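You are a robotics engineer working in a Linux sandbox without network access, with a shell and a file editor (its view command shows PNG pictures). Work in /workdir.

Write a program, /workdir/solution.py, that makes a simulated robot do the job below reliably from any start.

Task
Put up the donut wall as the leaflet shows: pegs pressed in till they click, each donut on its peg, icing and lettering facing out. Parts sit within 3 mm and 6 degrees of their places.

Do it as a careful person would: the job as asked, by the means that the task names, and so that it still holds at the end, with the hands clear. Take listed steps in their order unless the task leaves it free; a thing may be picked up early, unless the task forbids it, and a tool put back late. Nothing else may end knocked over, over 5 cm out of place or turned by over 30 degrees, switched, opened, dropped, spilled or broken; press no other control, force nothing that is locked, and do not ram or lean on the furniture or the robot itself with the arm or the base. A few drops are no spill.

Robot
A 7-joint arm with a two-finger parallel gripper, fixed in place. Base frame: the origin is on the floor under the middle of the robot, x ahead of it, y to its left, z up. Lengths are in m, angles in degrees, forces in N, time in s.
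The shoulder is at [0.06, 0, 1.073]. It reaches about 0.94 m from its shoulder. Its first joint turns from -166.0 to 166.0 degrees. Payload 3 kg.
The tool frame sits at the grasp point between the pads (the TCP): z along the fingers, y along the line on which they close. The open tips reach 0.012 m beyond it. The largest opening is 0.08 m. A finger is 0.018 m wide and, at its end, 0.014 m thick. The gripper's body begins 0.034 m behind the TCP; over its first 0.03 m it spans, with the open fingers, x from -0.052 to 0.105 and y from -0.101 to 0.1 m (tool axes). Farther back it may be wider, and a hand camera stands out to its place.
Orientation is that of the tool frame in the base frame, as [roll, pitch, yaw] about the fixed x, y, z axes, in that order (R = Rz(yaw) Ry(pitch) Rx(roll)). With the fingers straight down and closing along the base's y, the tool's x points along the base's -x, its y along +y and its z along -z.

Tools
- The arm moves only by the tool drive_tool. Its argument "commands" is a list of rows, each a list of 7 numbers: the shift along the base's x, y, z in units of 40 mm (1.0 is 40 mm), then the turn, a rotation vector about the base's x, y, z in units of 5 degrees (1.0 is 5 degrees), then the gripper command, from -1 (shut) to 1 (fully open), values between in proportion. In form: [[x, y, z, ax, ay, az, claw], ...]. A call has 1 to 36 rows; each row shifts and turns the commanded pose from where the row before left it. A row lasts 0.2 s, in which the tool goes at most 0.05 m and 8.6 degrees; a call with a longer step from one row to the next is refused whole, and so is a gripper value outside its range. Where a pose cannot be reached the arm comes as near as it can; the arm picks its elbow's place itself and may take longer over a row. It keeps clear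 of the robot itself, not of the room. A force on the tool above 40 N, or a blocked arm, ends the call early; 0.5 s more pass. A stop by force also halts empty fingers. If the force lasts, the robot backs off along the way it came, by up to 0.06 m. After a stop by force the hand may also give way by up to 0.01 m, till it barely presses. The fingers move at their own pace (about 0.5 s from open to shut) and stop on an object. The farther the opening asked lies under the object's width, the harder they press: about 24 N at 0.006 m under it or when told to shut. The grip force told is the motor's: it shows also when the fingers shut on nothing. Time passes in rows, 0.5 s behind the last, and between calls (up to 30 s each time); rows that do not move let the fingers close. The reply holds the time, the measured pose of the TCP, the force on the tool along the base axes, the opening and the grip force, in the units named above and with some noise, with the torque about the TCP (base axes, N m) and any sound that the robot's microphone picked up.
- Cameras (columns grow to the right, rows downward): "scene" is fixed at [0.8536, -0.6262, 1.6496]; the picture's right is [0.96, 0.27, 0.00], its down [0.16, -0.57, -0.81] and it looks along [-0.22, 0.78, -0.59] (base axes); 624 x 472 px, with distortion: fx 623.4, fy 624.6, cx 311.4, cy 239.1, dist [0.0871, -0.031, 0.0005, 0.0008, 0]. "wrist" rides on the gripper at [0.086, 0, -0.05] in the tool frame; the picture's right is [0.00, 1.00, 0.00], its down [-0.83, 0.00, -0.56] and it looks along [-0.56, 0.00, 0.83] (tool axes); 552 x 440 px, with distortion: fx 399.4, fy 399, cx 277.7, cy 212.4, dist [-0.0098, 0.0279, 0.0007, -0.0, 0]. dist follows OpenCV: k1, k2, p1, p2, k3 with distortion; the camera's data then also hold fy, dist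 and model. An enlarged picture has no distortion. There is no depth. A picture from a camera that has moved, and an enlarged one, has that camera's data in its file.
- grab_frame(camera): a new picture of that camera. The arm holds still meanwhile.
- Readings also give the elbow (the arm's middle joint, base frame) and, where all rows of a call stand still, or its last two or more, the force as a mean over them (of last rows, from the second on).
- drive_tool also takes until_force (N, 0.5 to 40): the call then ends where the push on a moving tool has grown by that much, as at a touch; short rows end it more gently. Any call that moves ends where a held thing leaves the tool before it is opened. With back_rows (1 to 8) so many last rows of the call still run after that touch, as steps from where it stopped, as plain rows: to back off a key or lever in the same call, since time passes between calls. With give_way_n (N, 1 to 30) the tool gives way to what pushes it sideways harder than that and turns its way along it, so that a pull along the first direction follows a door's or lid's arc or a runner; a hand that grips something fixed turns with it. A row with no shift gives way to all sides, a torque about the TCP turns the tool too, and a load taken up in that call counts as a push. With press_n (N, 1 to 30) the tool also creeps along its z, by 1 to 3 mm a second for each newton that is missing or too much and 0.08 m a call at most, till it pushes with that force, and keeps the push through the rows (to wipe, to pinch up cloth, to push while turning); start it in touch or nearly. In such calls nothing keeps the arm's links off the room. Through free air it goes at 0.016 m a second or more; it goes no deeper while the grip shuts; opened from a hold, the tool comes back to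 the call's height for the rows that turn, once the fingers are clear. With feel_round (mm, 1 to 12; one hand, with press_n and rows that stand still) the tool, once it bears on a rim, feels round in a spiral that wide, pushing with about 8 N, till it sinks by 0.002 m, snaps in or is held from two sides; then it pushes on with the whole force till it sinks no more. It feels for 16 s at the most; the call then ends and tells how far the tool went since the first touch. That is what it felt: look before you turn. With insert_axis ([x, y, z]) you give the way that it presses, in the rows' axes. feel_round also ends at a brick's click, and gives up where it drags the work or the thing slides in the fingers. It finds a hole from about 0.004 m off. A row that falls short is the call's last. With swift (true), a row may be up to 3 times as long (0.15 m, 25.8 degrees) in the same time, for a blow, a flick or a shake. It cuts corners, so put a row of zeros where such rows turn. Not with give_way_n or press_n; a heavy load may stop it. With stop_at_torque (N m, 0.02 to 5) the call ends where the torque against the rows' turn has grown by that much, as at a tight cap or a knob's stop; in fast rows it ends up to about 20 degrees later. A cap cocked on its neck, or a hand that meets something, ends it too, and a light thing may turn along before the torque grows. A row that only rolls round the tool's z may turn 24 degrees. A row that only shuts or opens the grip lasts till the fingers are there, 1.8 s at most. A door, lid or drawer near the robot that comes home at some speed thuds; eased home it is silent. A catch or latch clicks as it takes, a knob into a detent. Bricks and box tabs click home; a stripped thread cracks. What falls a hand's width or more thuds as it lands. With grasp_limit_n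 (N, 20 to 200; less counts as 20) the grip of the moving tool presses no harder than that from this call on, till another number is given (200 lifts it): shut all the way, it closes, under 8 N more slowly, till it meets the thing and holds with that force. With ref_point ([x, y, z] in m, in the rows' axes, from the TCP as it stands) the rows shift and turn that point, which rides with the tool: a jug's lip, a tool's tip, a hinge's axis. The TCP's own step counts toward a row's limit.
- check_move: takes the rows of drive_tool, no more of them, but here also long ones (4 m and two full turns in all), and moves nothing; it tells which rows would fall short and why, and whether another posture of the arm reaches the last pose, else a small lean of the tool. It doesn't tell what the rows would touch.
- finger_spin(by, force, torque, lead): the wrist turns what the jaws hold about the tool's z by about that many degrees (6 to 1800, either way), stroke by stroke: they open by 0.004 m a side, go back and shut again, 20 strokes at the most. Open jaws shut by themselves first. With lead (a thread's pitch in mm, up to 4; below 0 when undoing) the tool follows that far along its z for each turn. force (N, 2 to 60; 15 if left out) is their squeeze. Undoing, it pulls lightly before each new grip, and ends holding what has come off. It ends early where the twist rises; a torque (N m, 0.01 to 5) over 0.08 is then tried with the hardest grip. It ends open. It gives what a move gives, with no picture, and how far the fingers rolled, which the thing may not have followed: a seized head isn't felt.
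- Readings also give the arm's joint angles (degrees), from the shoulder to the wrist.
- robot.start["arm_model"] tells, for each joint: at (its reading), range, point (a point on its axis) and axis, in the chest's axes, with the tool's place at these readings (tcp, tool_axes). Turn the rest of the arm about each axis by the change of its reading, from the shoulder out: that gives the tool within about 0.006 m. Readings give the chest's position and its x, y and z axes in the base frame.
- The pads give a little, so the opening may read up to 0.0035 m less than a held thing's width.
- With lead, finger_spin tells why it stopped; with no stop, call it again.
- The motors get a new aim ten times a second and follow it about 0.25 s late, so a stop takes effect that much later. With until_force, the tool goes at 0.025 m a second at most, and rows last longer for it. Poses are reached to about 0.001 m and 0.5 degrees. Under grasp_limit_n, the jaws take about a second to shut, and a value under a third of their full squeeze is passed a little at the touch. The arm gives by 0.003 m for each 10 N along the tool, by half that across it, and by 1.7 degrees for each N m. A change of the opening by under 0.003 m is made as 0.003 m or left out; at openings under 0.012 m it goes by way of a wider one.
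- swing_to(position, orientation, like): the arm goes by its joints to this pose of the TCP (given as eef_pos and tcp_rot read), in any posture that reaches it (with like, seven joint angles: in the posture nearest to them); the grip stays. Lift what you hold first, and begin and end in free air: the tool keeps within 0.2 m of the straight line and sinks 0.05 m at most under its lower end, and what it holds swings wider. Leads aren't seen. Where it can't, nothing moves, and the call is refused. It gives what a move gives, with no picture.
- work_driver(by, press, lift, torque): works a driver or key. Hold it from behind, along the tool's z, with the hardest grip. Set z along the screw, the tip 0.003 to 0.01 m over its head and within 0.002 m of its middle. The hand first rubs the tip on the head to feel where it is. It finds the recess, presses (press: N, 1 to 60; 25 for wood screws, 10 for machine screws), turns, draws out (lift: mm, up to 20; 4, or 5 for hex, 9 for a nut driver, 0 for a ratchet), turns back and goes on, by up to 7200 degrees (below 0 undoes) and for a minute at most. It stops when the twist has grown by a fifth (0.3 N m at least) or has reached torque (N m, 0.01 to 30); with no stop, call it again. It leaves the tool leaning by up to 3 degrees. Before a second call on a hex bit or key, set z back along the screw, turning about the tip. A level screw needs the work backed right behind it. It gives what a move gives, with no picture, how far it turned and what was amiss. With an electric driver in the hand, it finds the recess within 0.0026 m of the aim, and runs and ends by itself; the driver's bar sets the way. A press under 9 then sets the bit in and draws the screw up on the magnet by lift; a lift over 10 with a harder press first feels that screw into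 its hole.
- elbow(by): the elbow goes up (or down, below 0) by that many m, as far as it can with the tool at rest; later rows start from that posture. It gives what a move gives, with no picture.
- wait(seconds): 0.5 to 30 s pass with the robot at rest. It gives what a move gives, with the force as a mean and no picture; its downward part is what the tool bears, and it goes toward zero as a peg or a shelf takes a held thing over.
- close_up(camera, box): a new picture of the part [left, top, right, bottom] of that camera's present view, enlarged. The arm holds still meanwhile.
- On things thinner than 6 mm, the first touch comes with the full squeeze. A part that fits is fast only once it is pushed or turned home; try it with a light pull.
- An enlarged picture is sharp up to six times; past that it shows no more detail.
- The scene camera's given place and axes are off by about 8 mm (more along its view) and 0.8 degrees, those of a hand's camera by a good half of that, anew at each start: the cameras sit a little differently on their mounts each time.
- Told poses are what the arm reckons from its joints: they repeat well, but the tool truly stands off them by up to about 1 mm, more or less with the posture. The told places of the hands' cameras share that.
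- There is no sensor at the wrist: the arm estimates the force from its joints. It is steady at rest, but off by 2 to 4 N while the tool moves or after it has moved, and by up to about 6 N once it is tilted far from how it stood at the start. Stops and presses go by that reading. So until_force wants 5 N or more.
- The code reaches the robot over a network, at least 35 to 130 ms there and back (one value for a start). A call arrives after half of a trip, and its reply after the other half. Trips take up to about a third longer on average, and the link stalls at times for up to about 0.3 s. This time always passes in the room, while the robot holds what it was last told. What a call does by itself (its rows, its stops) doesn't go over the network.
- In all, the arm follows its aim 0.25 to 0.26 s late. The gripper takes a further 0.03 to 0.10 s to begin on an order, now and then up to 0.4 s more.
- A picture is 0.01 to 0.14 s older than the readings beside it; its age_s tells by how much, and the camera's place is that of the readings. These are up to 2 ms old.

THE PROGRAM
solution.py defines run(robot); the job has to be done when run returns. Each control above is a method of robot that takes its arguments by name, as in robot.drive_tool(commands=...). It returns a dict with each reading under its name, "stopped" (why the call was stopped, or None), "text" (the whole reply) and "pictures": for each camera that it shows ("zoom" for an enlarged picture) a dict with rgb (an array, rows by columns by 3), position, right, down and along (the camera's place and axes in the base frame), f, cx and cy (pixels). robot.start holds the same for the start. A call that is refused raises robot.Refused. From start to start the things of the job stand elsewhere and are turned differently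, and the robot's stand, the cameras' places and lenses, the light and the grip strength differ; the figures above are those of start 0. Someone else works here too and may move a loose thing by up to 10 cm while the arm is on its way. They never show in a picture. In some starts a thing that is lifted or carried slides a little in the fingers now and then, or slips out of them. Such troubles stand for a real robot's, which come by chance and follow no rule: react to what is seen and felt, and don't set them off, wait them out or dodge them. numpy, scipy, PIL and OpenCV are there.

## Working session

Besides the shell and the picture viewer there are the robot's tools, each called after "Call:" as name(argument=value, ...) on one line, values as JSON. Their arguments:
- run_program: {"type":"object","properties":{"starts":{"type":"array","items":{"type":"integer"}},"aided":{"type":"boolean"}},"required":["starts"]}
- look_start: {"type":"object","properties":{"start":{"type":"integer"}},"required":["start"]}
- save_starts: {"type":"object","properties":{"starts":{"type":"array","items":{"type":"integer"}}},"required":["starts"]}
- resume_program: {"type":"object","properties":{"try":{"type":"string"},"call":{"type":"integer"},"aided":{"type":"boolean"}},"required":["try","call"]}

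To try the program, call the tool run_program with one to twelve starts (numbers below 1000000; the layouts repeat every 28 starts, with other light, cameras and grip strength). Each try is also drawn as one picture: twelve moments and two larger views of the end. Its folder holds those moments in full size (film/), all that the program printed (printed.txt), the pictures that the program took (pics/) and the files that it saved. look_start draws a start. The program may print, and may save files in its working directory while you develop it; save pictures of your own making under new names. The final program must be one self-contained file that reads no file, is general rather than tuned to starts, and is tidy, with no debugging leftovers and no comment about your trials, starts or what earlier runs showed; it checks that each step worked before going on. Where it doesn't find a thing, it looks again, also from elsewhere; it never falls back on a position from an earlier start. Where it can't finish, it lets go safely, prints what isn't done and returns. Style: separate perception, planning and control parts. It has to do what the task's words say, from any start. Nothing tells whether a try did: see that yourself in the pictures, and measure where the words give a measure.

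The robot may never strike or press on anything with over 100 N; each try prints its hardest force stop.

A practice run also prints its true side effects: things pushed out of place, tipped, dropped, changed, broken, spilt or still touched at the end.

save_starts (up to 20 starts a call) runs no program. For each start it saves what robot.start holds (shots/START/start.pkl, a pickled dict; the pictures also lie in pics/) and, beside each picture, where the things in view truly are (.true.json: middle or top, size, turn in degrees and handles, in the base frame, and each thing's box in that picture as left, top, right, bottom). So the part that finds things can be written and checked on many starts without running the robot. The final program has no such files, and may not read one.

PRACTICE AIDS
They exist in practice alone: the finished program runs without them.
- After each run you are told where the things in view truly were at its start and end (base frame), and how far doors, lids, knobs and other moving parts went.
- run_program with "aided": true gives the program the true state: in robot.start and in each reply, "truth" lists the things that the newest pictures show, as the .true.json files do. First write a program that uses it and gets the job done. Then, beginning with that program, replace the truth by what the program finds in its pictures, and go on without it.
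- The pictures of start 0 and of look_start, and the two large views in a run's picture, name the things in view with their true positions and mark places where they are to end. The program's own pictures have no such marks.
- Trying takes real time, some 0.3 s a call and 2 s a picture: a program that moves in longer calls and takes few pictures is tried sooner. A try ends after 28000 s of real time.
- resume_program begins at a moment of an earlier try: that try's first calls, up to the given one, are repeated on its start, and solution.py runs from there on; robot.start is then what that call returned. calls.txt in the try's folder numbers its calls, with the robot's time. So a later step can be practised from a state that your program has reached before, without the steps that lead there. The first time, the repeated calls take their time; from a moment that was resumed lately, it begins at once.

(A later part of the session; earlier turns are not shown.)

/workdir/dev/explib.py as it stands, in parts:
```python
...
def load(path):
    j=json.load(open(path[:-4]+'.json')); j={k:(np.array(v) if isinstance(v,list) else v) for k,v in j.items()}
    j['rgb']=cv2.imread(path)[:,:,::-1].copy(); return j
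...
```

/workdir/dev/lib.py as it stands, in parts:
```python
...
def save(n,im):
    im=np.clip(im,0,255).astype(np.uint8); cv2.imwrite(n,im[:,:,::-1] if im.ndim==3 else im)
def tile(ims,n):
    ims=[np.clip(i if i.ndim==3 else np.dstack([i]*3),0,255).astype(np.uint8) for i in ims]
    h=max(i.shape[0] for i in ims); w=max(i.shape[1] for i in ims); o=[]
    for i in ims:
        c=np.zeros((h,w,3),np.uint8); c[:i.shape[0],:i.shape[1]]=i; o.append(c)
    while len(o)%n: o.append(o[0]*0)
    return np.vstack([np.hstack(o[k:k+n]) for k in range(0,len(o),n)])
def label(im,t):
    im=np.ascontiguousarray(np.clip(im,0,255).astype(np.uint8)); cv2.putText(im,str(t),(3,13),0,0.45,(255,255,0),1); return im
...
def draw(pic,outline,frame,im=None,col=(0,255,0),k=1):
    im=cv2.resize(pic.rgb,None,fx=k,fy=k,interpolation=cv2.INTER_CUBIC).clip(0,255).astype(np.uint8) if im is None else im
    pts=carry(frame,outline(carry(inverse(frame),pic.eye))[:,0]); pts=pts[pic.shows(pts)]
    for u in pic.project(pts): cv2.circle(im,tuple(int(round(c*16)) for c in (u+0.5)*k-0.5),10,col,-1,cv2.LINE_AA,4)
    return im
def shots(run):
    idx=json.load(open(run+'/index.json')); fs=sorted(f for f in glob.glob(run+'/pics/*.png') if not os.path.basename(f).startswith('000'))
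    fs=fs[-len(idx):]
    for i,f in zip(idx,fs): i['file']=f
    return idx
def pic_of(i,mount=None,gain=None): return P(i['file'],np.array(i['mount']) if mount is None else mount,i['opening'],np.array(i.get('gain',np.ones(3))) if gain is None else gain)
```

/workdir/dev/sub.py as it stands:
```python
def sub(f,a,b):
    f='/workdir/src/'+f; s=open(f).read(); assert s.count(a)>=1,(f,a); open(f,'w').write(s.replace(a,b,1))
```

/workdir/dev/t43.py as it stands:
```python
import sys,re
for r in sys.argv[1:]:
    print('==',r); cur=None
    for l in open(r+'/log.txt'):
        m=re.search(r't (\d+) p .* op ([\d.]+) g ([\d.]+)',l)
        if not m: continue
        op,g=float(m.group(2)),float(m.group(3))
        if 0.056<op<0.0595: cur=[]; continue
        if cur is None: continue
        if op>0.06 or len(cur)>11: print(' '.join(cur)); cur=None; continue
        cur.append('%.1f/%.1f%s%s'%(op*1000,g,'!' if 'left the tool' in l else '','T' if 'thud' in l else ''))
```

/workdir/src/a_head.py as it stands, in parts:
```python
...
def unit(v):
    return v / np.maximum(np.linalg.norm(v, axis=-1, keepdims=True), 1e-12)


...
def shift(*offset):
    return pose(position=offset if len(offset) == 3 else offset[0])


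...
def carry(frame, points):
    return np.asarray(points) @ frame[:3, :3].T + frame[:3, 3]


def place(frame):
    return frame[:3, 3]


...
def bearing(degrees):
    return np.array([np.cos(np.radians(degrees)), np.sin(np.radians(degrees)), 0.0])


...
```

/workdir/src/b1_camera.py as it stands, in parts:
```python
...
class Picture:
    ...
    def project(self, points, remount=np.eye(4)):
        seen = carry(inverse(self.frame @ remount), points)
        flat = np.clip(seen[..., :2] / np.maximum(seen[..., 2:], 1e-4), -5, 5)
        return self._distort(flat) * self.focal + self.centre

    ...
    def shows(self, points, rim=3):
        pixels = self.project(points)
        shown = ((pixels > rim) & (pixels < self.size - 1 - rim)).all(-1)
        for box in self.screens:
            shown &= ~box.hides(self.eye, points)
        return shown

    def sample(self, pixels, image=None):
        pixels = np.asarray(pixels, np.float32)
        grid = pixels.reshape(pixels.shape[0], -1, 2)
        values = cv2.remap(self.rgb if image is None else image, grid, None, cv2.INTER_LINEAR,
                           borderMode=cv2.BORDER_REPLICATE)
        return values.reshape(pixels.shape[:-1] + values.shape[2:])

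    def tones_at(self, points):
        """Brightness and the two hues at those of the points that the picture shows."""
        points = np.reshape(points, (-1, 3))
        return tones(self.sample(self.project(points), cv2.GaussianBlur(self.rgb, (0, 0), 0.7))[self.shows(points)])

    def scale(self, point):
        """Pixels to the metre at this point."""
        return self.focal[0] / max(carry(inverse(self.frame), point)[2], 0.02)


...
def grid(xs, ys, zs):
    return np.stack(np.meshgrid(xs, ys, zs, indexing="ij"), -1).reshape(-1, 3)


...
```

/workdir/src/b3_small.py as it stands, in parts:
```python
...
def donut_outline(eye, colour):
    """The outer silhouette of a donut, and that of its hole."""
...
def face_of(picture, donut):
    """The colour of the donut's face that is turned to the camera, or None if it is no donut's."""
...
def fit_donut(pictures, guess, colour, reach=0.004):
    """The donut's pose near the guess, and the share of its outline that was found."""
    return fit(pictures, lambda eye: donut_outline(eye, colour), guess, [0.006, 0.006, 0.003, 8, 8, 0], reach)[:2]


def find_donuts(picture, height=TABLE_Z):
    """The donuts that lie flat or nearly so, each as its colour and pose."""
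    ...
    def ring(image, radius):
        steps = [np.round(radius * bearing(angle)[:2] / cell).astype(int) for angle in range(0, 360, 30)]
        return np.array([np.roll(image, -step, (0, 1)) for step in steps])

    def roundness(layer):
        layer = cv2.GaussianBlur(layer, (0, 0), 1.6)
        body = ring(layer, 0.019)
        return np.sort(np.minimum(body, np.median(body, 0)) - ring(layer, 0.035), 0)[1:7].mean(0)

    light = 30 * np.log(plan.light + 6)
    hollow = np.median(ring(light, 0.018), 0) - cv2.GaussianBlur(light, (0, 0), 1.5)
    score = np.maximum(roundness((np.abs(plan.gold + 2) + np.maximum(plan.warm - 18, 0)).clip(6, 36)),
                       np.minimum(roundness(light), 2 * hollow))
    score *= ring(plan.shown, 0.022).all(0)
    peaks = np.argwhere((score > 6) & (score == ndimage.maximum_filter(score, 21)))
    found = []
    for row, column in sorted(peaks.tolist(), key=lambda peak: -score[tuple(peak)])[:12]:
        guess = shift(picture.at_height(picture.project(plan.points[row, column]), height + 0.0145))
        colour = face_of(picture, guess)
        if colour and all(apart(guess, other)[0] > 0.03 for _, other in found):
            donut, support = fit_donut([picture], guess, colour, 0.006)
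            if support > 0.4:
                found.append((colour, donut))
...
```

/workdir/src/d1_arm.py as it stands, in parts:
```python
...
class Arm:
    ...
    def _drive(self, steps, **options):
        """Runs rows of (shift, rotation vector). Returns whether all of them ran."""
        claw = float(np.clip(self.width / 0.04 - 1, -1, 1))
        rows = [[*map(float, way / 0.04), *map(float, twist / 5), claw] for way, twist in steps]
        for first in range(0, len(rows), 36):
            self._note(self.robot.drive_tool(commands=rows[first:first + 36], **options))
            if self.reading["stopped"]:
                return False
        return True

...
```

```bash
cd /workdir && cat > dev/t50.py <<'E'
exec(open('/workdir/dev/lib.py').read())
for r in sys.argv[1:]:
    S=shots(r); print(r,len(S))
    for j,i in enumerate(S):
        if 'find_a_donut' in i['tag'] and i['kind']=='wrist':
            w=[t for t in i['truth'] if 'donut' in t['name']]
            print(j,i['n'],i['tag'][-30:],np.round(i['gain'],2),[t['name'] for t in w][:6])
            if j>70: break
E
python dev/t50.py runs/022_start37 | head -40; grep -n "##" runs/022_start37/log.txt | head -30
```

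```text
runs/022_start37 66
7 19 find_a_donut>survey>view [0.84 0.87 0.93] ['donut sign', 'pink ring donut', 'brown ring donut', 'white ring donut', 'white ring donut', 'pink ring donut']
8 21 find_a_donut>close_views>view [0.84 0.87 0.93] ['donut sign', 'pink ring donut', 'brown ring donut', 'white ring donut', 'white ring donut', 'pink ring donut']
9 23 find_a_donut>close_views>view [0.84 0.87 0.93] ['donut sign', 'pink ring donut', 'brown ring donut', 'white ring donut', 'white ring donut', 'pink ring donut']
10 72 find_a_donut>close_views>view [0.84 0.87 0.93] ['donut sign', 'pink ring donut', 'brown ring donut', 'white ring donut', 'white ring donut', 'pink ring donut']
11 74 find_a_donut>close_views>view [0.84 0.87 0.93] ['donut sign', 'pink ring donut', 'brown ring donut', 'white ring donut', 'white ring donut', 'pink ring donut']
12 121 find_a_donut>close_views>view [0.84 0.87 0.93] ['donut sign', 'pink ring donut', 'brown ring donut', 'white ring donut', 'white ring donut', 'pink ring donut']
13 123 find_a_donut>close_views>view [0.84 0.87 0.93] ['donut sign', 'pink ring donut', 'brown ring donut', 'white ring donut', 'white ring donut', 'pink ring donut']
14 125 find_a_donut>close_views>view [0.84 0.87 0.93] ['donut sign', 'pink ring donut', 'brown ring donut', 'white ring donut', 'white ring donut', 'pink ring donut']
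15 127 find_a_donut>close_views>view [0.84 0.87 0.93] ['donut sign', 'pink ring donut', 'brown ring donut', 'white ring donut', 'white ring donut', 'pink ring donut']
16 129 find_a_donut>close_views>view [0.84 0.87 0.93] ['donut sign', 'pink ring donut', 'brown ring donut', 'white ring donut', 'white ring donut', 'pink ring donut']
17 131 find_a_donut>close_views>view [0.84 0.87 0.93] ['donut sign', 'pink ring donut', 'brown ring donut', 'white ring donut', 'white ring donut', 'pink ring donut']
18 133 find_a_donut>close_views>view [0.84 0.87 0.93] ['donut sign', 'pink ring donut', 'brown ring donut', 'white ring donut', 'white ring donut', 'pink ring donut']
19 135 find_a_donut>close_views>view [0.84 0.87 0.93] ['donut sign', 'pink ring donut', 'brown ring donut', 'white ring donut', 'white ring donut', 'pink ring donut']
20 137 find_a_donut>close_views>view [0.84 0.87 0.93] ['donut sign', 'pink ring donut', 'brown ring donut', 'white ring donut', 'white ring donut', 'pink ring donut']
21 139 find_a_donut>close_views>view [0.84 0.87 0.93] ['donut sign', 'pink ring donut', 'brown ring donut', 'white ring donut', 'white ring donut', 'pink ring donut']
22 141 find_a_donut>close_views>view [0.84 0.87 0.93] ['donut sign', 'pink ring donut', 'brown ring donut', 'white ring donut', 'white ring donut', 'pink ring donut']
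23 143 find_a_donut>close_views>view [0.84 0.87 0.93] ['donut sign', 'pink ring donut', 'brown ring donut', 'white ring donut', 'white ring donut', 'pink ring donut']
24 145 find_a_donut>close_views>view [0.84 0.87 0.93] ['donut sign', 'pink ring donut', 'brown ring donut', 'white ring donut', 'white ring donut', 'pink ring donut']
25 147 find_a_donut>close_views>view [0.84 0.87 0.93] ['donut sign', 'pink ring donut', 'brown ring donut', 'white ring donut', 'white ring donut', 'pink ring donut']
26 149 find_a_donut>close_views>view [0.84 0.87 0.93] ['donut sign', 'pink ring donut', 'brown ring donut', 'white ring donut', 'white ring donut', 'pink ring donut']
27 151 find_a_donut>close_views>view [0.84 0.87 0.93] ['donut sign', 'pink ring donut', 'brown ring donut', 'white ring donut', 'white ring donut', 'pink ring donut']
28 153 find_a_donut>close_views>view [0.84 0.87 0.93] ['donut sign', 'pink ring donut', 'brown ring donut', 'white ring donut', 'white ring donut', 'pink ring donut']
29 155 find_a_donut>close_views>view [0.84 0.87 0.93] ['donut sign', 'pink ring donut', 'brown ring donut', 'white ring donut', 'white ring donut', 'pink ring donut']
30 157 find_a_donut>close_views>view [0.84 0.87 0.93] ['donut sign', 'pink ring donut', 'brown ring donut', 'white ring donut', 'white ring donut', 'pink ring donut']
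31 159 find_a_donut>close_views>view [0.84 0.87 0.93] ['donut sign', 'pink ring donut', 'brown ring donut', 'white ring donut', 'white ring donut', 'pink ring donut']
32 161 find_a_donut>close_views>view [0.84 0.87 0.93] ['donut sign', 'pink ring donut', 'brown ring donut', 'white ring donut', 'white ring donut', 'pink ring donut']
33 163 find_a_donut>close_views>view [0.84 0.87 0.93] ['donut sign', 'pink ring donut', 'brown ring donut', 'white ring donut', 'white ring donut', 'pink ring donut']
34 165 find_a_donut>close_views>view [0.84 0.87 0.93] ['donut sign', 'pink ring donut', 'brown ring donut', 'white ring donut', 'white ring donut', 'pink ring donut']
35 167 find_a_donut>close_views>view [0.84 0.87 0.93] ['donut sign', 'pink ring donut', 'brown ring donut', 'white ring donut', 'white ring donut', 'pink ring donut']
36 169 find_a_donut>close_views>view [0.84 0.87 0.93] ['donut sign', 'pink ring donut', 'brown ring donut', 'white ring donut', 'white ring donut', 'pink ring donut']
37 171 find_a_donut>close_views>view [0.84 0.87 0.93] ['donut sign', 'pink ring donut', 'brown ring donut', 'white ring donut', 'white ring donut', 'pink ring donut']
38 173 find_a_donut>close_views>view [0.84 0.87 0.93] ['donut sign', 'pink ring donut', 'brown ring donut', 'white ring donut', 'white ring donut', 'pink ring donut']
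39 175 find_a_donut>close_views>view [0.84 0.87 0.93] ['donut sign', 'pink ring donut', 'brown ring donut', 'white ring donut', 'white ring donut', 'pink ring donut']
40 177 find_a_donut>close_views>view [0.84 0.87 0.93] ['donut sign', 'pink ring donut', 'brown ring donut', 'white ring donut', 'white ring donut', 'pink ring donut']
41 179 find_a_donut>close_views>view [0.84 0.87 0.93] ['donut sign', 'pink ring donut', 'brown ring donut', 'white ring donut', 'white ring donut', 'pink ring donut']
42 181 find_a_donut>close_views>view [0.84 0.87 0.93] ['donut sign', 'pink ring donut', 'brown ring donut', 'white ring donut', 'white ring donut', 'pink ring donut']
43 183 find_a_donut>close_views>view [0.84 0.87 0.93] ['donut sign', 'pink ring donut', 'brown ring donut', 'white ring donut', 'white ring donut', 'pink ring donut']
44 185 find_a_donut>close_views>view [0.84 0.87 0.93] ['donut sign', 'pink ring donut', 'brown ring donut', 'white ring donut', 'white ring donut', 'pink ring donut']
45 187 find_a_donut>close_views>view [0.84 0.87 0.93] ['donut sign', 'pink ring donut', 'brown ring donut', 'white ring donut', 'white ring donut', 'pink ring donut']Exception ignored on flushing sys.stdout:
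BrokenPipeError: [Errno 32] Broken pipe
```

```bash
cd /workdir && cat > dev/t51.py <<'E'
exec(open('/workdir/dev/lib.py').read())
r=sys.argv[1]; S=shots(r); ims=[]
for j in map(int,sys.argv[2:]):
    i=S[j]; p=pic_of(i); im=p.rgb.clip(0,255).astype(np.uint8).copy()
    f=find_donuts(p)
    print(j,[(c,place(d).round(3).tolist()) for c,d in f])
    for t in i['truth']:
        if 'ring donut' in t['name']:
            c=np.array(t.get('middle')); d=shift(c)
            spots = [radius * bearing(angle) + 0.008 * Z for radius in (0.014, 0.018, 0.022) for angle in range(0, 360, 6)]
            s=p.tones_at(carry(d,spots))
            if len(s[0])>40: print('   ',t['name'],c,np.median(s,1).round(1),face_of(p,d),fit_donut([p],d,t['name'].split()[0])[1].round(2))
    for c,d in f: im=draw(p,lambda e:donut_outline(e,c),d,im)
    ims.append(label(im,j))
save('dev/g.png',tile(ims,2))
E
python dev/t51.py runs/022_start37 7 14 15 16; cat runs/022_start37/log.txt | grep -a "##" | head
```

```text
7 [('pink', [0.523, 0.369, 0.755]), ('pink', [0.724, 0.136, 0.754]), ('white', [0.585, 0.223, 0.759]), ('white', [0.424, 0.4, 0.748]), ('brown', [0.694, 0.276, 0.757]), ('brown', [0.451, 0.3, 0.751])]
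14 []
15 []
16 []
```

View /workdir/dev/g.png

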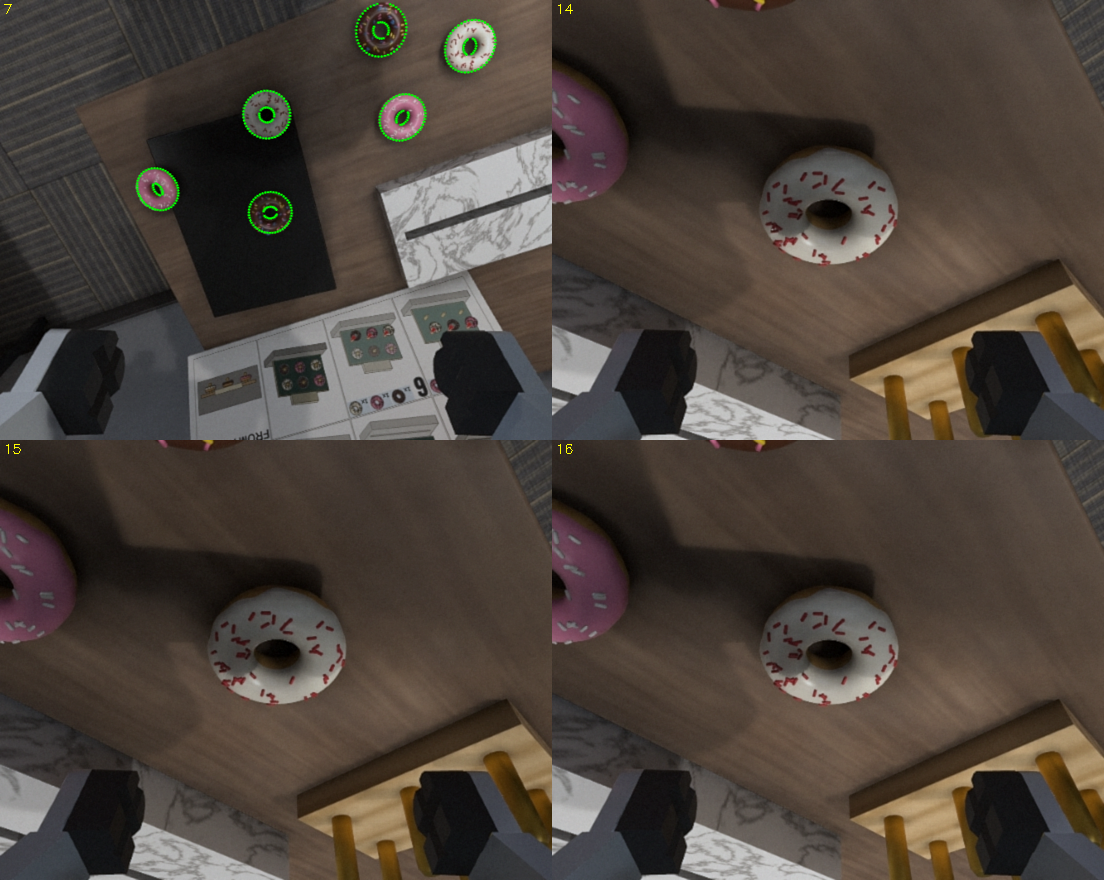

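```bash
cd /workdir && python - <<'E'
exec(open('/workdir/dev/lib.py').read())
S=shots('runs/022_start37')
print(S[14]['truth'][1:3])
import collections
c=collections.Counter()
for r in sorted(glob.glob('runs/0[12]*')):
    try: S=shots(r)
    except Exception as e: continue
    n=sum(1 for i in S if 'donut' in i['tag'] and i['kind']=='wrist' and 'gain' in i)
    if n: c[r.split('/')[1][:3]]+=n
print(c)
E
```

```text
[{'name': 'donut sign', 'centre': [0.525, 0.76, 0.761], 'size': [0.13, 0.02, 0.042], 'yaw': -48.0, 'tilt': 0, 'foot_top_z': [0.74, 0.782]}, {'name': 'pink ring donut', 'centre': [0.724, 0.136, 0.756], 'size': [0.054, 0.054, 0.021], 'yaw': 18.0, 'tilt': 17, 'foot_top_z': [0.736, 0.777]}]
Counter({'021': 810, '019': 410, '022': 185, '016': 51})
```

```bash
cd /workdir && cat > dev/t52.py <<'E'
exec(open('/workdir/dev/lib.py').read())
# detector evaluation on all donut-finding pictures
if len(sys.argv)>1 and os.path.exists(sys.argv[1]): exec(open(sys.argv[1]).read())
items=[]
for r in sorted(glob.glob('runs/019*')+glob.glob('runs/02*')):
    try: S=shots(r)
    except Exception: continue
    last=None; k=0
    for j,i in enumerate(S):
        if i['kind']!='wrist' or 'gain' not in i or not ('find_a_donut' in i['tag'] or 'find_donut' in i['tag'] or i['tag'].endswith('take_donut')): continue
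        pos=np.round(json.load(open(i['file'][:-4]+'.json'))['position'],2).tolist()
        items.append((r,j,i,tuple(pos)))
seen=set(); use=[]
for r,j,i,pos in items:
    if (r,pos) in seen: continue
    seen.add((r,pos)); use.append((r,j,i))
print(len(use))
from multiprocessing import Pool
def one(a):
    r,j,i=a; p=pic_of(i); f=find_donuts(p); out=[]
    T=[(t['name'].split()[0],np.array(t['centre']),t) for t in i['truth'] if 'ring donut' in t['name']]
    for c,x,t in T:
        if x[2]>0.77 or not p.shows(carry(shift(x),grid([-0.03,0,0.03],[-0.03,0,0.03],[0]))).all(): continue
        m=[(cc,d) for cc,d in f if np.linalg.norm(place(d)[:2]-x[:2])<0.015]
        out.append(('ok' if m and m[0][0]==c else 'colour' if m else 'miss',r,j,c,x,np.linalg.norm(p.eye-x)))
    for cc,d in f:
        if all(np.linalg.norm(place(d)[:2]-x[:2])>0.015 for c,x,t in T): out.append(('false',r,j,cc,place(d),0))
    return out
with Pool(2) as P_: R=sum(P_.map(one,use),[])
print(collections.Counter((o[0],o[3]) for o in R))
pickle.dump(R,open('dev/t52.pkl','wb'))
for o in R:
    if o[0]!='ok': print(o[0],o[1][5:],o[2],o[3],o[4].round(3),round(o[5],2))
E
time python dev/t52.py | head -90
```

```text
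505
Counter({('ok', 'brown'): 166, ('ok', 'pink'): 163, ('ok', 'white'): 160, ('false', 'pink'): 27, ('miss', 'white'): 20, ('false', 'white'): 19, ('false', 'brown'): 15, ('miss', 'pink'): 8, ('false', 'dough'): 5, ('miss', 'brown'): 4, ('colour', 'pink'): 2})
false 019_start28 48 pink [0.764 0.367 0.752] 0
miss 019_start28 78 white [0.888 0.198 0.755] 0.14
miss 019_start29 53 brown [0.72  0.256 0.756] 0.17
false 019_start29 54 white [0.755 0.448 0.753] 0
miss 019_start29 55 white [0.555 0.352 0.75 ] 0.33
miss 019_start29 69 white [0.857 0.29  0.756] 0.16
miss 019_start29 73 white [0.857 0.29  0.756] 0.15
false 019_start29 86 pink [0.599 0.108 0.754] 0
miss 019_start30 68 white [0.809 0.257 0.755] 0.14
false 019_start30 74 white [0.654 0.475 0.754] 0
false 019_start30 74 pink [0.483 0.654 0.755] 0
false 019_start31 80 white [0.519 0.326 0.752] 0
false 019_start31 82 dough [0.854 0.634 0.754] 0
false 019_start31 84 pink [ 1.087 -0.284  0.755] 0
miss 019_start31 85 brown [0.819 0.127 0.755] 0.45
false 019_start32 46 brown [0.944 0.184 0.75 ] 0
miss 019_start32 53 pink [0.922 0.195 0.757] 0.24
false 019_start32 53 pink [0.933 0.209 0.752] 0
miss 019_start32 59 white [0.781 0.198 0.757] 0.32
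false 019_start32 59 white [0.801 0.194 0.753] 0
false 019_start34 89 white [0.604 0.412 0.755] 0
false 019_start34 89 white [0.516 0.485 0.754] 0
false 019_start34 92 dough [0.537 0.433 0.756] 0
false 019_start34 93 pink [0.007 1.085 0.757] 0
false 019_start34 104 pink [0.546 1.081 0.756] 0
false 021_start36 75 brown [ 0.585 -0.056  0.754] 0
false 021_start37 36 pink [0.556 0.606 0.757] 0
false 021_start37 36 white [0.739 0.664 0.758] 0
miss 021_start37 44 white [0.425 0.398 0.75 ] 0.16
miss 021_start37 187 pink [0.523 0.368 0.75 ] 0.42
false 021_start37 187 dough [0.728 0.564 0.754] 0
false 021_start37 188 pink [0.458 0.814 0.755] 0
false 021_start37 188 white [0.82  0.489 0.755] 0
false 021_start37 188 pink [0.555 0.564 0.755] 0
false 021_start37 189 pink [0.578 0.557 0.756] 0
false 021_start37 189 white [0.782 0.527 0.756] 0
false 021_start37 189 dough [0.671 0.658 0.754] 0
miss 021_start37 190 brown [0.451 0.3   0.75 ] 1.11
miss 021_start37 190 white [0.585 0.223 0.757] 1.21
miss 021_start37 190 pink [0.523 0.368 0.75 ] 1.14
false 021_start37 190 pink [0.648 0.58  0.754] 0
false 021_start37 190 white [0.768 0.449 0.753] 0
false 021_start37 190 dough [0.727 0.511 0.753] 0
false 021_start37 190 white [0.457 0.6   0.754] 0
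false 021_start37 201 pink [0.724 0.136 0.757] 0
false 021_start37 201 brown [0.695 0.275 0.76 ] 0
false 021_start37 202 pink [0.724 0.136 0.756] 0
false 021_start37 203 pink [0.724 0.136 0.757] 0
false 021_start37 204 pink [0.724 0.136 0.758] 0
false 021_start37 205 pink [0.721 0.136 0.754] 0
false 021_start37 212 brown [0.696 0.276 0.757] 0
false 021_start37 213 brown [0.695 0.275 0.757] 0
false 021_start37 214 brown [0.695 0.276 0.757] 0
false 021_start37 215 brown [0.7   0.291 0.745] 0
false 021_start37 220 brown [0.752 0.728 0.756] 0
false 021_start37 510 pink [0.523 0.368 0.751] 0
false 021_start37 511 pink [0.524 0.368 0.749] 0
false 021_start37 512 pink [0.523 0.368 0.751] 0
false 021_start37 513 pink [0.531 0.368 0.747] 0
false 021_start37 514 pink [0.527 0.368 0.753] 0
false 021_start37 517 brown [0.87  0.817 0.755] 0
false 021_start37 517 brown [0.879 0.87  0.754] 0
false 021_start37 518 brown [0.453 0.299 0.749] 0
miss 021_start37 519 white [0.426 0.398 0.75 ] 0.24
false 021_start37 519 brown [0.451 0.3   0.749] 0
false 021_start37 520 brown [0.451 0.301 0.748] 0
false 021_start37 521 brown [0.451 0.305 0.746] 0
false 021_start38 41 white [0.713 0.16  0.754] 0
miss 021_start38 48 brown [0.568 0.278 0.757] 0.27
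miss 021_start38 48 pink [0.636 0.314 0.757] 0.33
miss 021_start38 57 white [0.702 0.147 0.756] 0.14
miss 021_start38 57 pink [0.636 0.314 0.757] 0.3
false 021_start38 57 white [0.695 0.162 0.752] 0
false 021_start38 57 pink [0.63  0.329 0.754] 0
false 021_start42 34 white [0.612 0.485 0.754] 0
miss 021_start42 43 white [0.772 0.213 0.75 ] 0.24
miss 022_start28 9 pink [0.749 0.347 0.756] 0.32
false 022_start28 9 pink [0.762 0.366 0.753] 0
miss 022_start28 13 white [0.552 0.312 0.75 ] 0.16
miss 022_start28 23 white [0.888 0.198 0.755] 0.27
colour 022_start29 8 pink [ 0.78  -0.002  0.75 ] 0.34
colour 022_start29 9 pink [ 0.78  -0.002  0.75 ] 0.34
miss 022_start29 11 white [0.555 0.352 0.75 ] 0.28
false 022_start32 8 brown [0.939 0.18  0.753] 0
miss 022_start32 11 pink [0.922 0.195 0.757] 0.24
false 022_start32 11 pink [0.932 0.208 0.753] 0
miss 022_start32 12 white [0.781 0.198 0.757] 0.33
false 022_start32 12 white [0.807 0.187 0.753] 0
real	1m35.133s
user	2m55.803s
sys	0m7.840s
```

```bash
cd /workdir && cat > dev/t53.py <<'E'
exec(open('/workdir/dev/lib.py').read())
R=pickle.load(open('dev/t52.pkl','rb')); ims=[]
for o in R:
    if o[0] in sys.argv[1].split(',') and '021_start37' not in o[1]:
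        i=shots(o[1])[o[2]]; p=pic_of(i); u=p.project(o[4]); s=p.scale(o[4])*0.06
        M=np.array([[s/75,0,u[0]-s],[0,s/75,u[1]-s]])
        im=cv2.warpAffine(p.rgb,M,(150,150),flags=cv2.WARP_INVERSE_MAP|cv2.INTER_LINEAR)
        ims.append(label(im,'%s#%d %s%s'%(o[1][6:8]+'_'+o[1][-2:],o[2],o[0][0],o[3][0])))
save('dev/g.png',tile(ims,8))
E
python dev/t53.py miss,false,colour
```

```text
(no output)
```

View /workdir/dev/g.png

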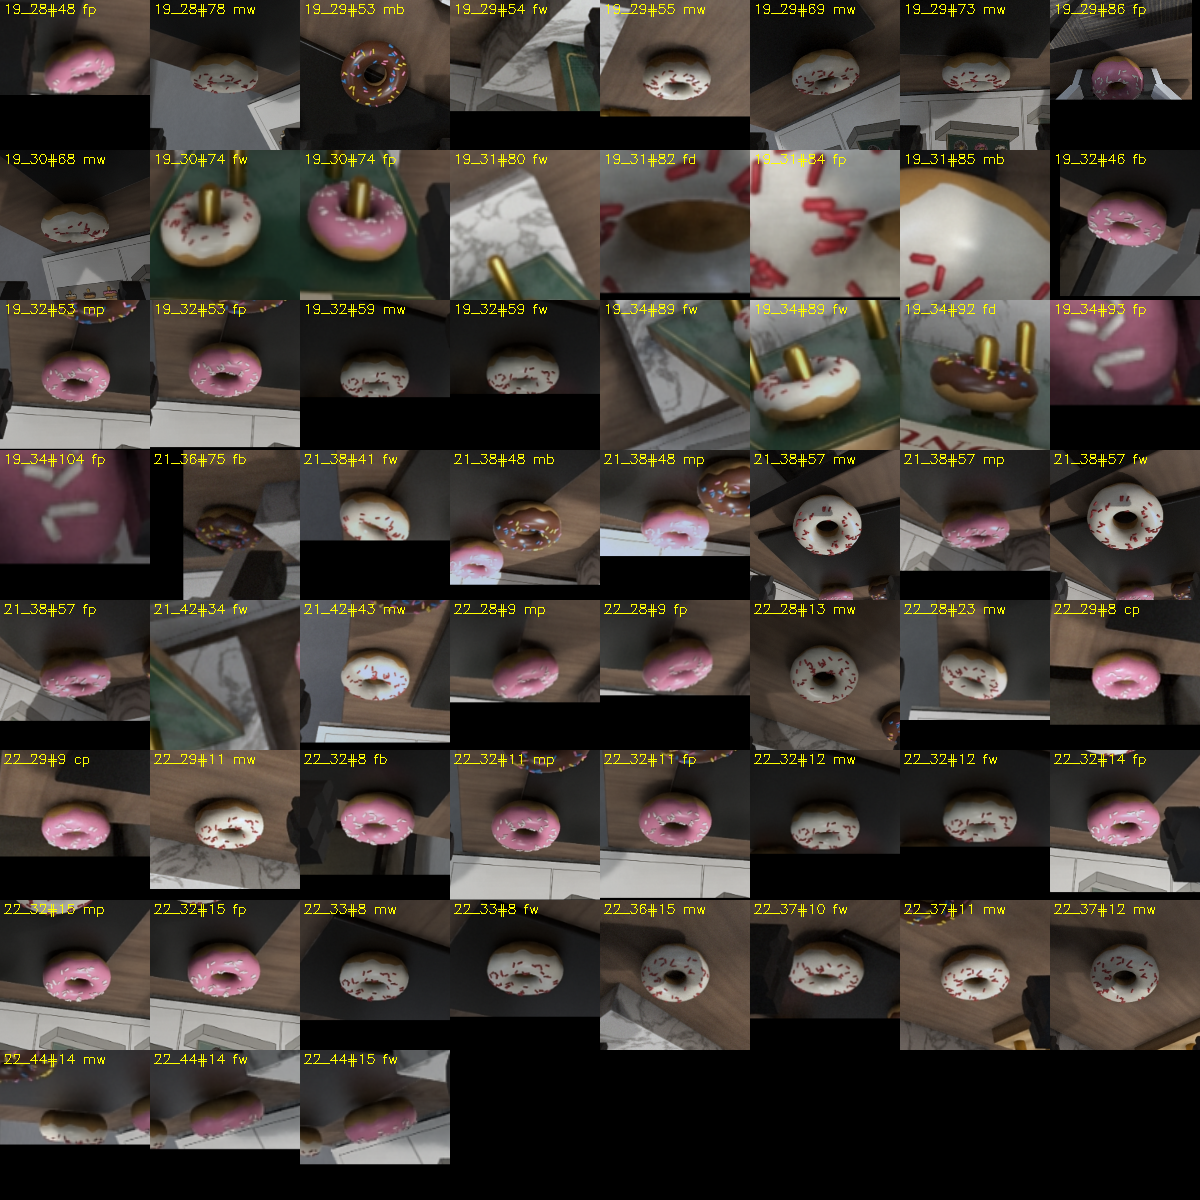

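```bash
cd /workdir && grep -a -c thud runs/*/log.txt | grep -v ":0"; for r in $(grep -a -l thud runs/01[6-9]*/log.txt runs/02*/log.txt); do echo == $r; grep -a -B4 thud $r | sed -E 's/ q \[[^]]*\]//; s/drive_tool/dr/; s/; the commanded pose.*(\[|$)/ /' | cut -c1-190; done | head -120
```

```text
runs/019_start28/log.txt:1
runs/019_start29/log.txt:1
runs/019_start30/log.txt:1
runs/021_start36/log.txt:1
runs/021_start38/log.txt:1
== runs/019_start28/log.txt
286 dr  t 405 p [0.5526, 0.3115, 0.7545] F [0.6, 1.6, -0.1] op 0.0497 g 2.2  
287 PIC #64 hang_donut>take_donut
288 dr  t 406 p [0.5527, 0.3116, 0.8147] F [-0.6, 0.2, -0.2] op 0.0497 g 2.3  
289 swing_to  t 409 p [0.4544, 0.2486, 1.0167] F [0.2, 0.1, 0.1] op 0.0496 g 2.6  
290 swing_to  t 411 p [0.4325, 0.3611, 0.8786] F [0.5, 3.1, -1.3] op 0.0496 g 0.0 the held thing left the tool 
== runs/019_start29/log.txt
88 dr {'press_n': 10} t 138 p [0.5359, 0.4924, 0.9041] F [-8.2, -4.9, 5.2] op 0.0109 g 32.2  
89 dr {'press_n': 13} t 141 p [0.5364, 0.4927, 0.9043] F [-8.6, -7.1, 5.3] op 0.0109 g 32.3  
## peg 0 False [-0.9  1.9 -2.9]
90 dr  t 142 p [0.5361, 0.4925, 0.9042] F [-7.5, -5.0, 4.1] op 0.0109 g 33.0  
91 dr  t 143 p [0.5349, 0.4917, 0.904] F [2.8, 1.8, 1.7] op 0.0299 g 0.1  ['heard: thud']
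== runs/019_start30/log.txt
279 PIC #62 hang_donut>take_donut
280 dr  t 408 p [0.3954, 0.4242, 0.8145] F [1.9, 1.6, -1.7] op 0.0503 g 3.2  
281 swing_to  t 411 p [0.3876, 0.46, 1.0548] F [2.4, 2.6, -1.3] op 0.0490 g 0.0 the held thing left the tool 
## hang_donut(2,): the thing slipped out of the fingers
282 wait {'seconds': 2} t 413 p [0.3872, 0.4603, 1.0549] F [2.1, 2.5, -1.4] op 0.0490 g 0.1  ['heard: thud']
== runs/021_start36/log.txt
340 dr  t 488 p [0.3944, -0.126, 0.7594] F [0.1, 0.9, 0.1] op 0.0449 g 4.7 stopped in row 1: the held thing left the tool 
341 PIC #63 true_up>hang_donut>take_donut>move>toward>_drive>_note
## slid [ 1.6  0.5 -0.6] 0.99
342 dr  t 490 p [0.3942, -0.1256, 0.8178] F [0.3, 1.2, -1.0] op 0.0456 g 6.9  
343 swing_to  t 492 p [0.5301, 0.1062, 0.9886] F [0.5, 4.1, 0.9] op 0.0476 g 0.0  ['heard: thud']
== runs/021_start38/log.txt
315 dr  t 458 p [0.7008, 0.1478, 0.8203] F [1.5, -0.3, -1.2] op 0.0476 g 3.0  
316 swing_to  t 461 p [0.4837, 0.1618, 0.9912] F [2.3, 0.1, -3.1] op 0.0470 g 2.7 the held thing left the tool 
317 PIC #59 true_up>hang_donut>begin>travel><genexpr>>_swing>_note
## slid [ 0.1 -0.7  0. ] 0.97
318 swing_to  t 463 p [0.4484, 0.2474, 0.9827] F [1.1, 3.8, -2.7] op 0.0461 g 0.1  ['heard: thud']
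```

```bash
cd /workdir && python - <<'E'
exec(open('dev/sub.py').read())
sub('b3_small.py','''    score = np.maximum(roundness((np.abs(plan.gold + 2) + np.maximum(plan.warm - 18, 0)).clip(6, 36)),
                       np.minimum(roundness(light), 2 * hollow))
    score *= ring(plan.shown, 0.022).all(0)
''','''    pale = np.maximum(roundness(light), roundness(0.5 * light - plan.warm))
    score = np.maximum(roundness((np.abs(plan.gold + 2) + np.maximum(plan.warm - 18, 0)).clip(6, 36)), np.minimum(pale, 2 * hollow))
    score *= ring(plan.shown, 0.022).all(0) * picture.looks_down_on(plan.points)
''')
sub('b1_camera.py','''    def sample(self, pixels, image=None):''','''    def looks_down_on(self, points):
        return unit(self.eye - points)[..., 2] > 0.53

    def sample(self, pixels, image=None):''')
E
sed -i "s/^    try: S=shots(r)/    if '021_start37' in r: continue\n    try: S=shots(r)/; s/if x\[2\]>0.77 or/if x[2]>0.77 or unit(p.eye-x)[2]<0.58 or/" dev/t52.py; python dev/t52.py | head -60
```

```text
452
Counter({('ok', 'brown'): 156, ('ok', 'pink'): 154, ('ok', 'white'): 153, ('false', 'white'): 9, ('false', 'pink'): 6, ('miss', 'brown'): 2, ('miss', 'white'): 2, ('false', 'dough'): 2})
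miss 019_start29 53 brown [0.72  0.256 0.756] 0.17
miss 019_start29 69 white [0.857 0.29  0.756] 0.16
false 019_start29 86 pink [0.599 0.108 0.754] 0
false 019_start30 74 white [0.654 0.475 0.754] 0
false 019_start30 74 pink [0.483 0.654 0.755] 0
false 019_start31 80 white [0.519 0.326 0.752] 0
false 019_start31 82 dough [0.854 0.634 0.754] 0
false 019_start31 84 pink [ 1.087 -0.284  0.755] 0
miss 019_start31 85 brown [0.819 0.127 0.755] 0.45
false 019_start31 94 white [0.649 0.171 0.754] 0
false 019_start31 94 white [0.674 0.147 0.754] 0
false 019_start34 89 white [0.604 0.412 0.755] 0
false 019_start34 89 white [0.516 0.485 0.754] 0
false 019_start34 91 pink [0.215 1.01  0.755] 0
false 019_start34 92 dough [0.537 0.433 0.756] 0
false 019_start34 93 pink [0.007 1.085 0.756] 0
false 019_start34 104 pink [0.548 1.081 0.756] 0
false 019_start34 104 white [0.397 0.545 0.755] 0
miss 021_start38 57 white [0.702 0.147 0.756] 0.14
false 021_start38 57 white [0.695 0.162 0.752] 0
false 021_start42 34 white [0.612 0.485 0.754] 0
```

```bash
cd /workdir && cat > dev/t54.py <<'E'
exec(open('/workdir/dev/lib.py').read())
ims=[]
for a in sys.argv[1:]:
    r,j=a.split(':'); i=shots('runs/'+r)[int(j)]; p=pic_of(i); im=p.rgb.clip(0,255).astype(np.uint8).copy()
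    for c,d in find_donuts(p): im=draw(p,lambda e:donut_outline(e,c),d,im); print(a,c,place(d),d[:3,2],fit_donut([p],d,c)[1])
    for t in i['truth']:
        if 'ring donut' in t['name'] and p.shows(np.array(t['centre'])): print('   T',t['name'],t['centre'],t['tilt'],face_of(p,shift(t['centre'])))
    ims.append(label(im,a))
save('dev/g.png',tile(ims,2))
E
python dev/t54.py 019_start29:53 019_start29:69 021_start38:57 019_start31:94
```

```text
   T brown ring donut [0.72, 0.256, 0.756] 17 brown
   T white ring donut [0.857, 0.29, 0.756] 14 white
021_start38:57 white [0.6952 0.1624 0.7519] [0.0647 0.0123 0.9978] 0.6041666666666666
   T white ring donut [0.702, 0.147, 0.756] 16 white
   T pink ring donut [0.636, 0.314, 0.757] 0 pink
019_start31:94 white [0.6489 0.1713 0.754 ] [-0.1572  0.0288  0.9871] 0.3582089552238806
019_start31:94 white [0.6742 0.1468 0.7541] [0.2836 0.1635 0.9449] 0.47058823529411764
   T pink ring donut [0.55, 0.297, 0.903] 92 None
   T white ring donut [0.517, 0.385, 1.154] 14 white
   T brown ring donut [0.61, 0.238, 0.903] 91 None
```

View /workdir/dev/g.png

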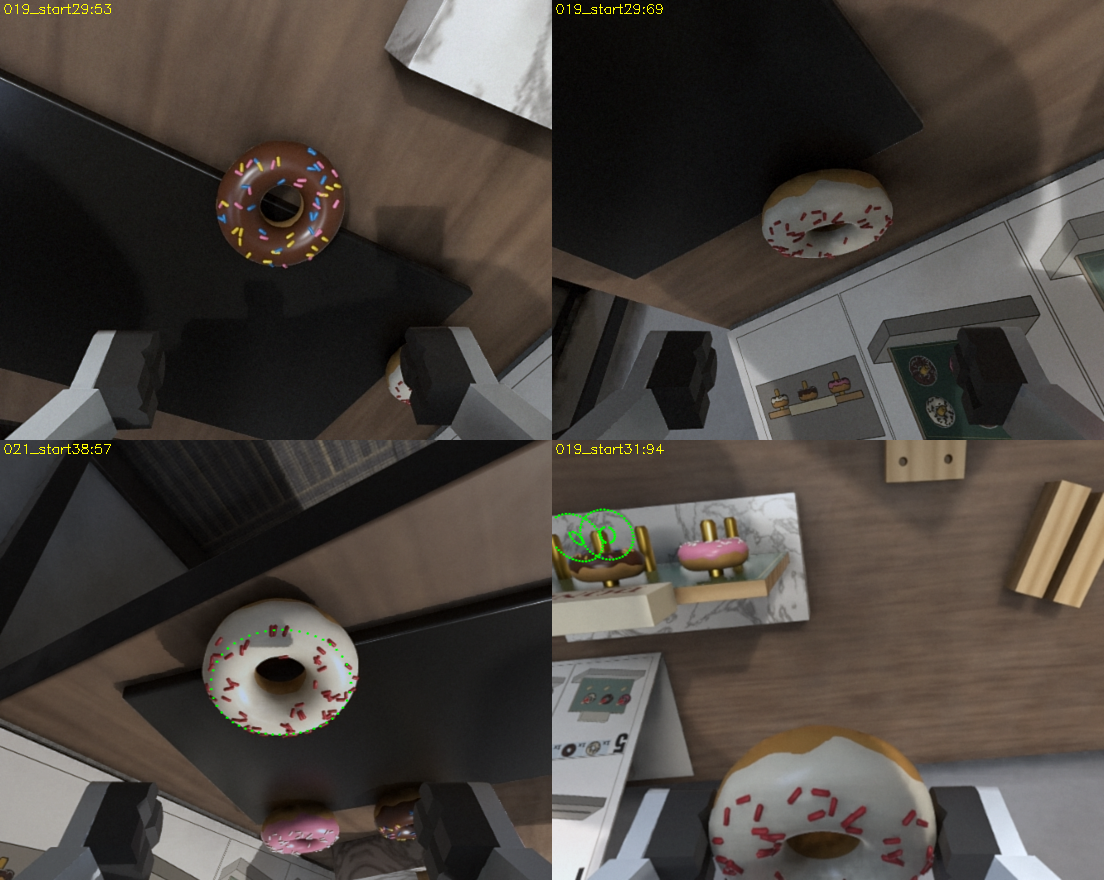

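```bash
cd /workdir && cat dev/x2.py | head -60; python dev/t43.py runs/022_start28 runs/022_start44 2>/dev/null | cut -c1-220 | head -40
```

```text
def run(robot):
    robot=Spy(robot); job=Job(robot); robot.arm=arm=job.arm
    import builtins
    globals()['print']=lambda *a: None
    for s in (job.find_the_foot,job.find_the_board,job.calibrate_camera): job.attempt(s)
    job.room.expect_unseen(0.022); job.room.things['x']=[Box.between(job.table,(-0.3,0.12,0),(0.3,0.6,0.06))]
    S={'A':(200,[.058,.0505]),'B':(200,[.058,.049]),'C':(200,[.0565,.0533,.050]),'D':(20,[.058,.0505]),'E':(20,[.058,.049]),'F':(20,[.058,.053,.0495])}
    names=list(S); off=int(abs(job.foot[0,3])*1e4)%6; names=names[off:]+names[:off]
    def rd(): return '%.1f/%.1f%s'%(arm.opening*1000,arm.squeeze,'!' if arm.alarmed else '')
    for name,colour in zip(names,ICINGS):
        try:
            donut,picture=job.find_a_donut(colour); job.mishaps+=[donut]*3
            option=job.room.choose(job.donut_grasps(donut,picture),arm.joints)
            if not option: builtins.print(name,'unreachable'); continue
            arm.travel(option.joints); lim,steps=S[name]
            for rep in range(3):
                job.descend(option.tools[1],0.07); o=[]
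                for w in steps:
                    arm.width=w; arm._drive([(np.zeros(3),np.zeros(3))],grasp_limit_n=lim); o.append(rd())
                for k in range(4): arm.rest(0.5); o.append(rd())
                o.append('up')
                for k in range(2): arm.toward(shift(0,0,0.004)@arm.aim,0.05); o.append(rd())
                arm.toward(shift(0,0,0.0005)@option.tools[1],0.05); o.append(rd()); job.let_go(0.07,0.04)
                builtins.print(name,colour,place(donut).round(2),'tilt%.0f/%.0f'%(np.degrees(np.arccos(donut[2,2])),np.degrees(np.arccos(-option.hold[2,2]))),' '.join(o[1:]))
            arm.move(arm.aim@shift(0,0,-0.03))
        except Trouble as e: builtins.print(name,'trouble',e)
== runs/022_start28
53.3/1.6 49.8/1.5 49.8/1.2 49.8/1.3 49.8/1.8 49.8/1.6 49.8/2.1! 49.8/1.7 49.8/1.7 49.8/1.6
53.3/1.4 49.8/1.9! 49.8/1.8 49.8/2.0 49.8/1.6 49.8/1.8 49.8/1.5 49.8/1.2 49.8/1.6
51.2/2.5 51.2/2.8 51.4/3.2 51.2/2.0 51.1/2.5 51.4/2.7 51.1/2.1 51.4/3.0
51.2/9.2 51.1/2.3 51.1/2.2 51.1/2.4 51.2/2.8 51.1/2.2 51.4/3.3 51.2/2.1
51.5/3.7 51.2/2.9 51.5/3.7 51.5/2.9 51.2/2.4 51.2/2.0 51.2/3.0 51.2/2.7
53.1/0.5 49.6/1.3 49.6/1.3 49.6/1.1 49.6/1.4 49.6/0.9 49.6/1.1! 49.6/1.0 49.6/1.3 49.6/1.6
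50.5/1.0 50.7/0.4 50.5/0.8 50.5/0.4 50.5/0.8 50.5/0.4 50.5/0.9 50.5/1.3! 50.5/0.7
50.3/0.1! 50.5/0.5 50.5/1.7 50.5/1.0 50.5/0.6 50.5/0.5 50.5/0.5 50.5/0.8
50.8/0.6 50.8/0.7 50.8/0.5 50.8/0.7 50.8/1.0 50.8/0.0 50.8/0.7 50.8/0.5
49.4/2.4 49.4/2.3 49.7/3.0 49.4/3.0 49.8/3.3 49.6/2.8 49.4/2.4 49.6/2.8
49.6/3.5 49.3/2.4 49.6/3.3 49.6/2.4 49.3/2.1 49.3/2.3 49.3/2.5 49.3/1.8
49.8/2.1 49.7/1.9 49.8/2.6 49.8/2.3 49.8/2.5 49.8/2.4 49.8/2.7 50.0/3.4
== runs/022_start44
53.2/0.1 49.6/2.3 49.2/1.3 49.2/1.6 49.2/1.9 49.2/1.2 49.2/1.6! 49.2/1.3 49.2/1.7 49.2/1.2
49.6/1.2! 49.6/1.6 49.6/1.4 49.6/1.1 49.6/1.3 49.6/1.2 49.6/0.9 49.6/0.7
49.6/6.4 51.2/1.1 50.4/0.6 50.4/0.4 50.4/0.9 50.4/0.7! 50.4/1.0 50.4/0.6 50.4/0.6
51.2/1.6 50.4/0.3 50.4/0.1 50.4/0.0 50.8/1.7 50.8/0.8 50.8/1.3 50.8/0.9
49.2/0.0! 43.2/10.3 48.0/21.0 49.2/2.0 50.0/3.6 49.6/3.1 50.0/3.7 50.0/2.7
49.2/0.0! 48.8/2.0 48.8/2.7 48.8/2.1 48.8/1.5 48.8/2.6 49.2/0.1! 48.8/0.0 49.6/3.2
47.6/2.5! 47.6/2.2 47.6/2.5 47.6/2.6 47.6/2.2 48.0/3.4 48.4/3.6 48.0/2.6
53.6/0.0 49.6/0.1! 49.6/0.0 44.8/12.1 49.2/1.5 50.0/1.9 50.4/2.5 50.4/2.3 50.4/2.3
53.2/0.0 49.6/1.5 49.6/1.5 49.6/0.9 49.6/1.3 49.6/1.6 49.6/0.6 49.6/1.2 49.6/2.0
52.8/0.2 47.2/3.4! 44.8/12.6 46.4/16.2 49.6/0.7 49.6/1.4 49.6/1.8 49.6/1.4 49.6/1.6
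50.0/2.3 49.6/1.6 49.6/1.4 49.6/1.7 49.6/1.6 49.6/1.7! 49.6/1.0 49.6/1.8 49.6/1.5
50.0/0.9! 50.0/1.3 50.0/1.4 50.0/1.7 50.0/0.9 50.0/1.0 50.0/1.2 50.0/1.0
50.4/0.9 50.4/0.9 50.4/1.0 50.4/0.5 50.4/1.0 50.4/1.3! 50.4/0.7 50.4/0.7 50.4/1.1
49.2/0.0! 47.6/21.1 49.6/1.4 49.2/1.5 49.2/2.0 49.2/1.9 49.2/1.9 49.2/2.0
49.2/0.2! 48.8/0.0 49.6/2.0 49.6/1.5 49.6/1.9 49.6/2.7 49.6/1.6 49.6/1.9
49.2/0.0! 45.2/1.4 49.2/1.6 49.2/1.9 49.2/1.9 49.2/1.5 49.2/1.7 49.2/1.8
```

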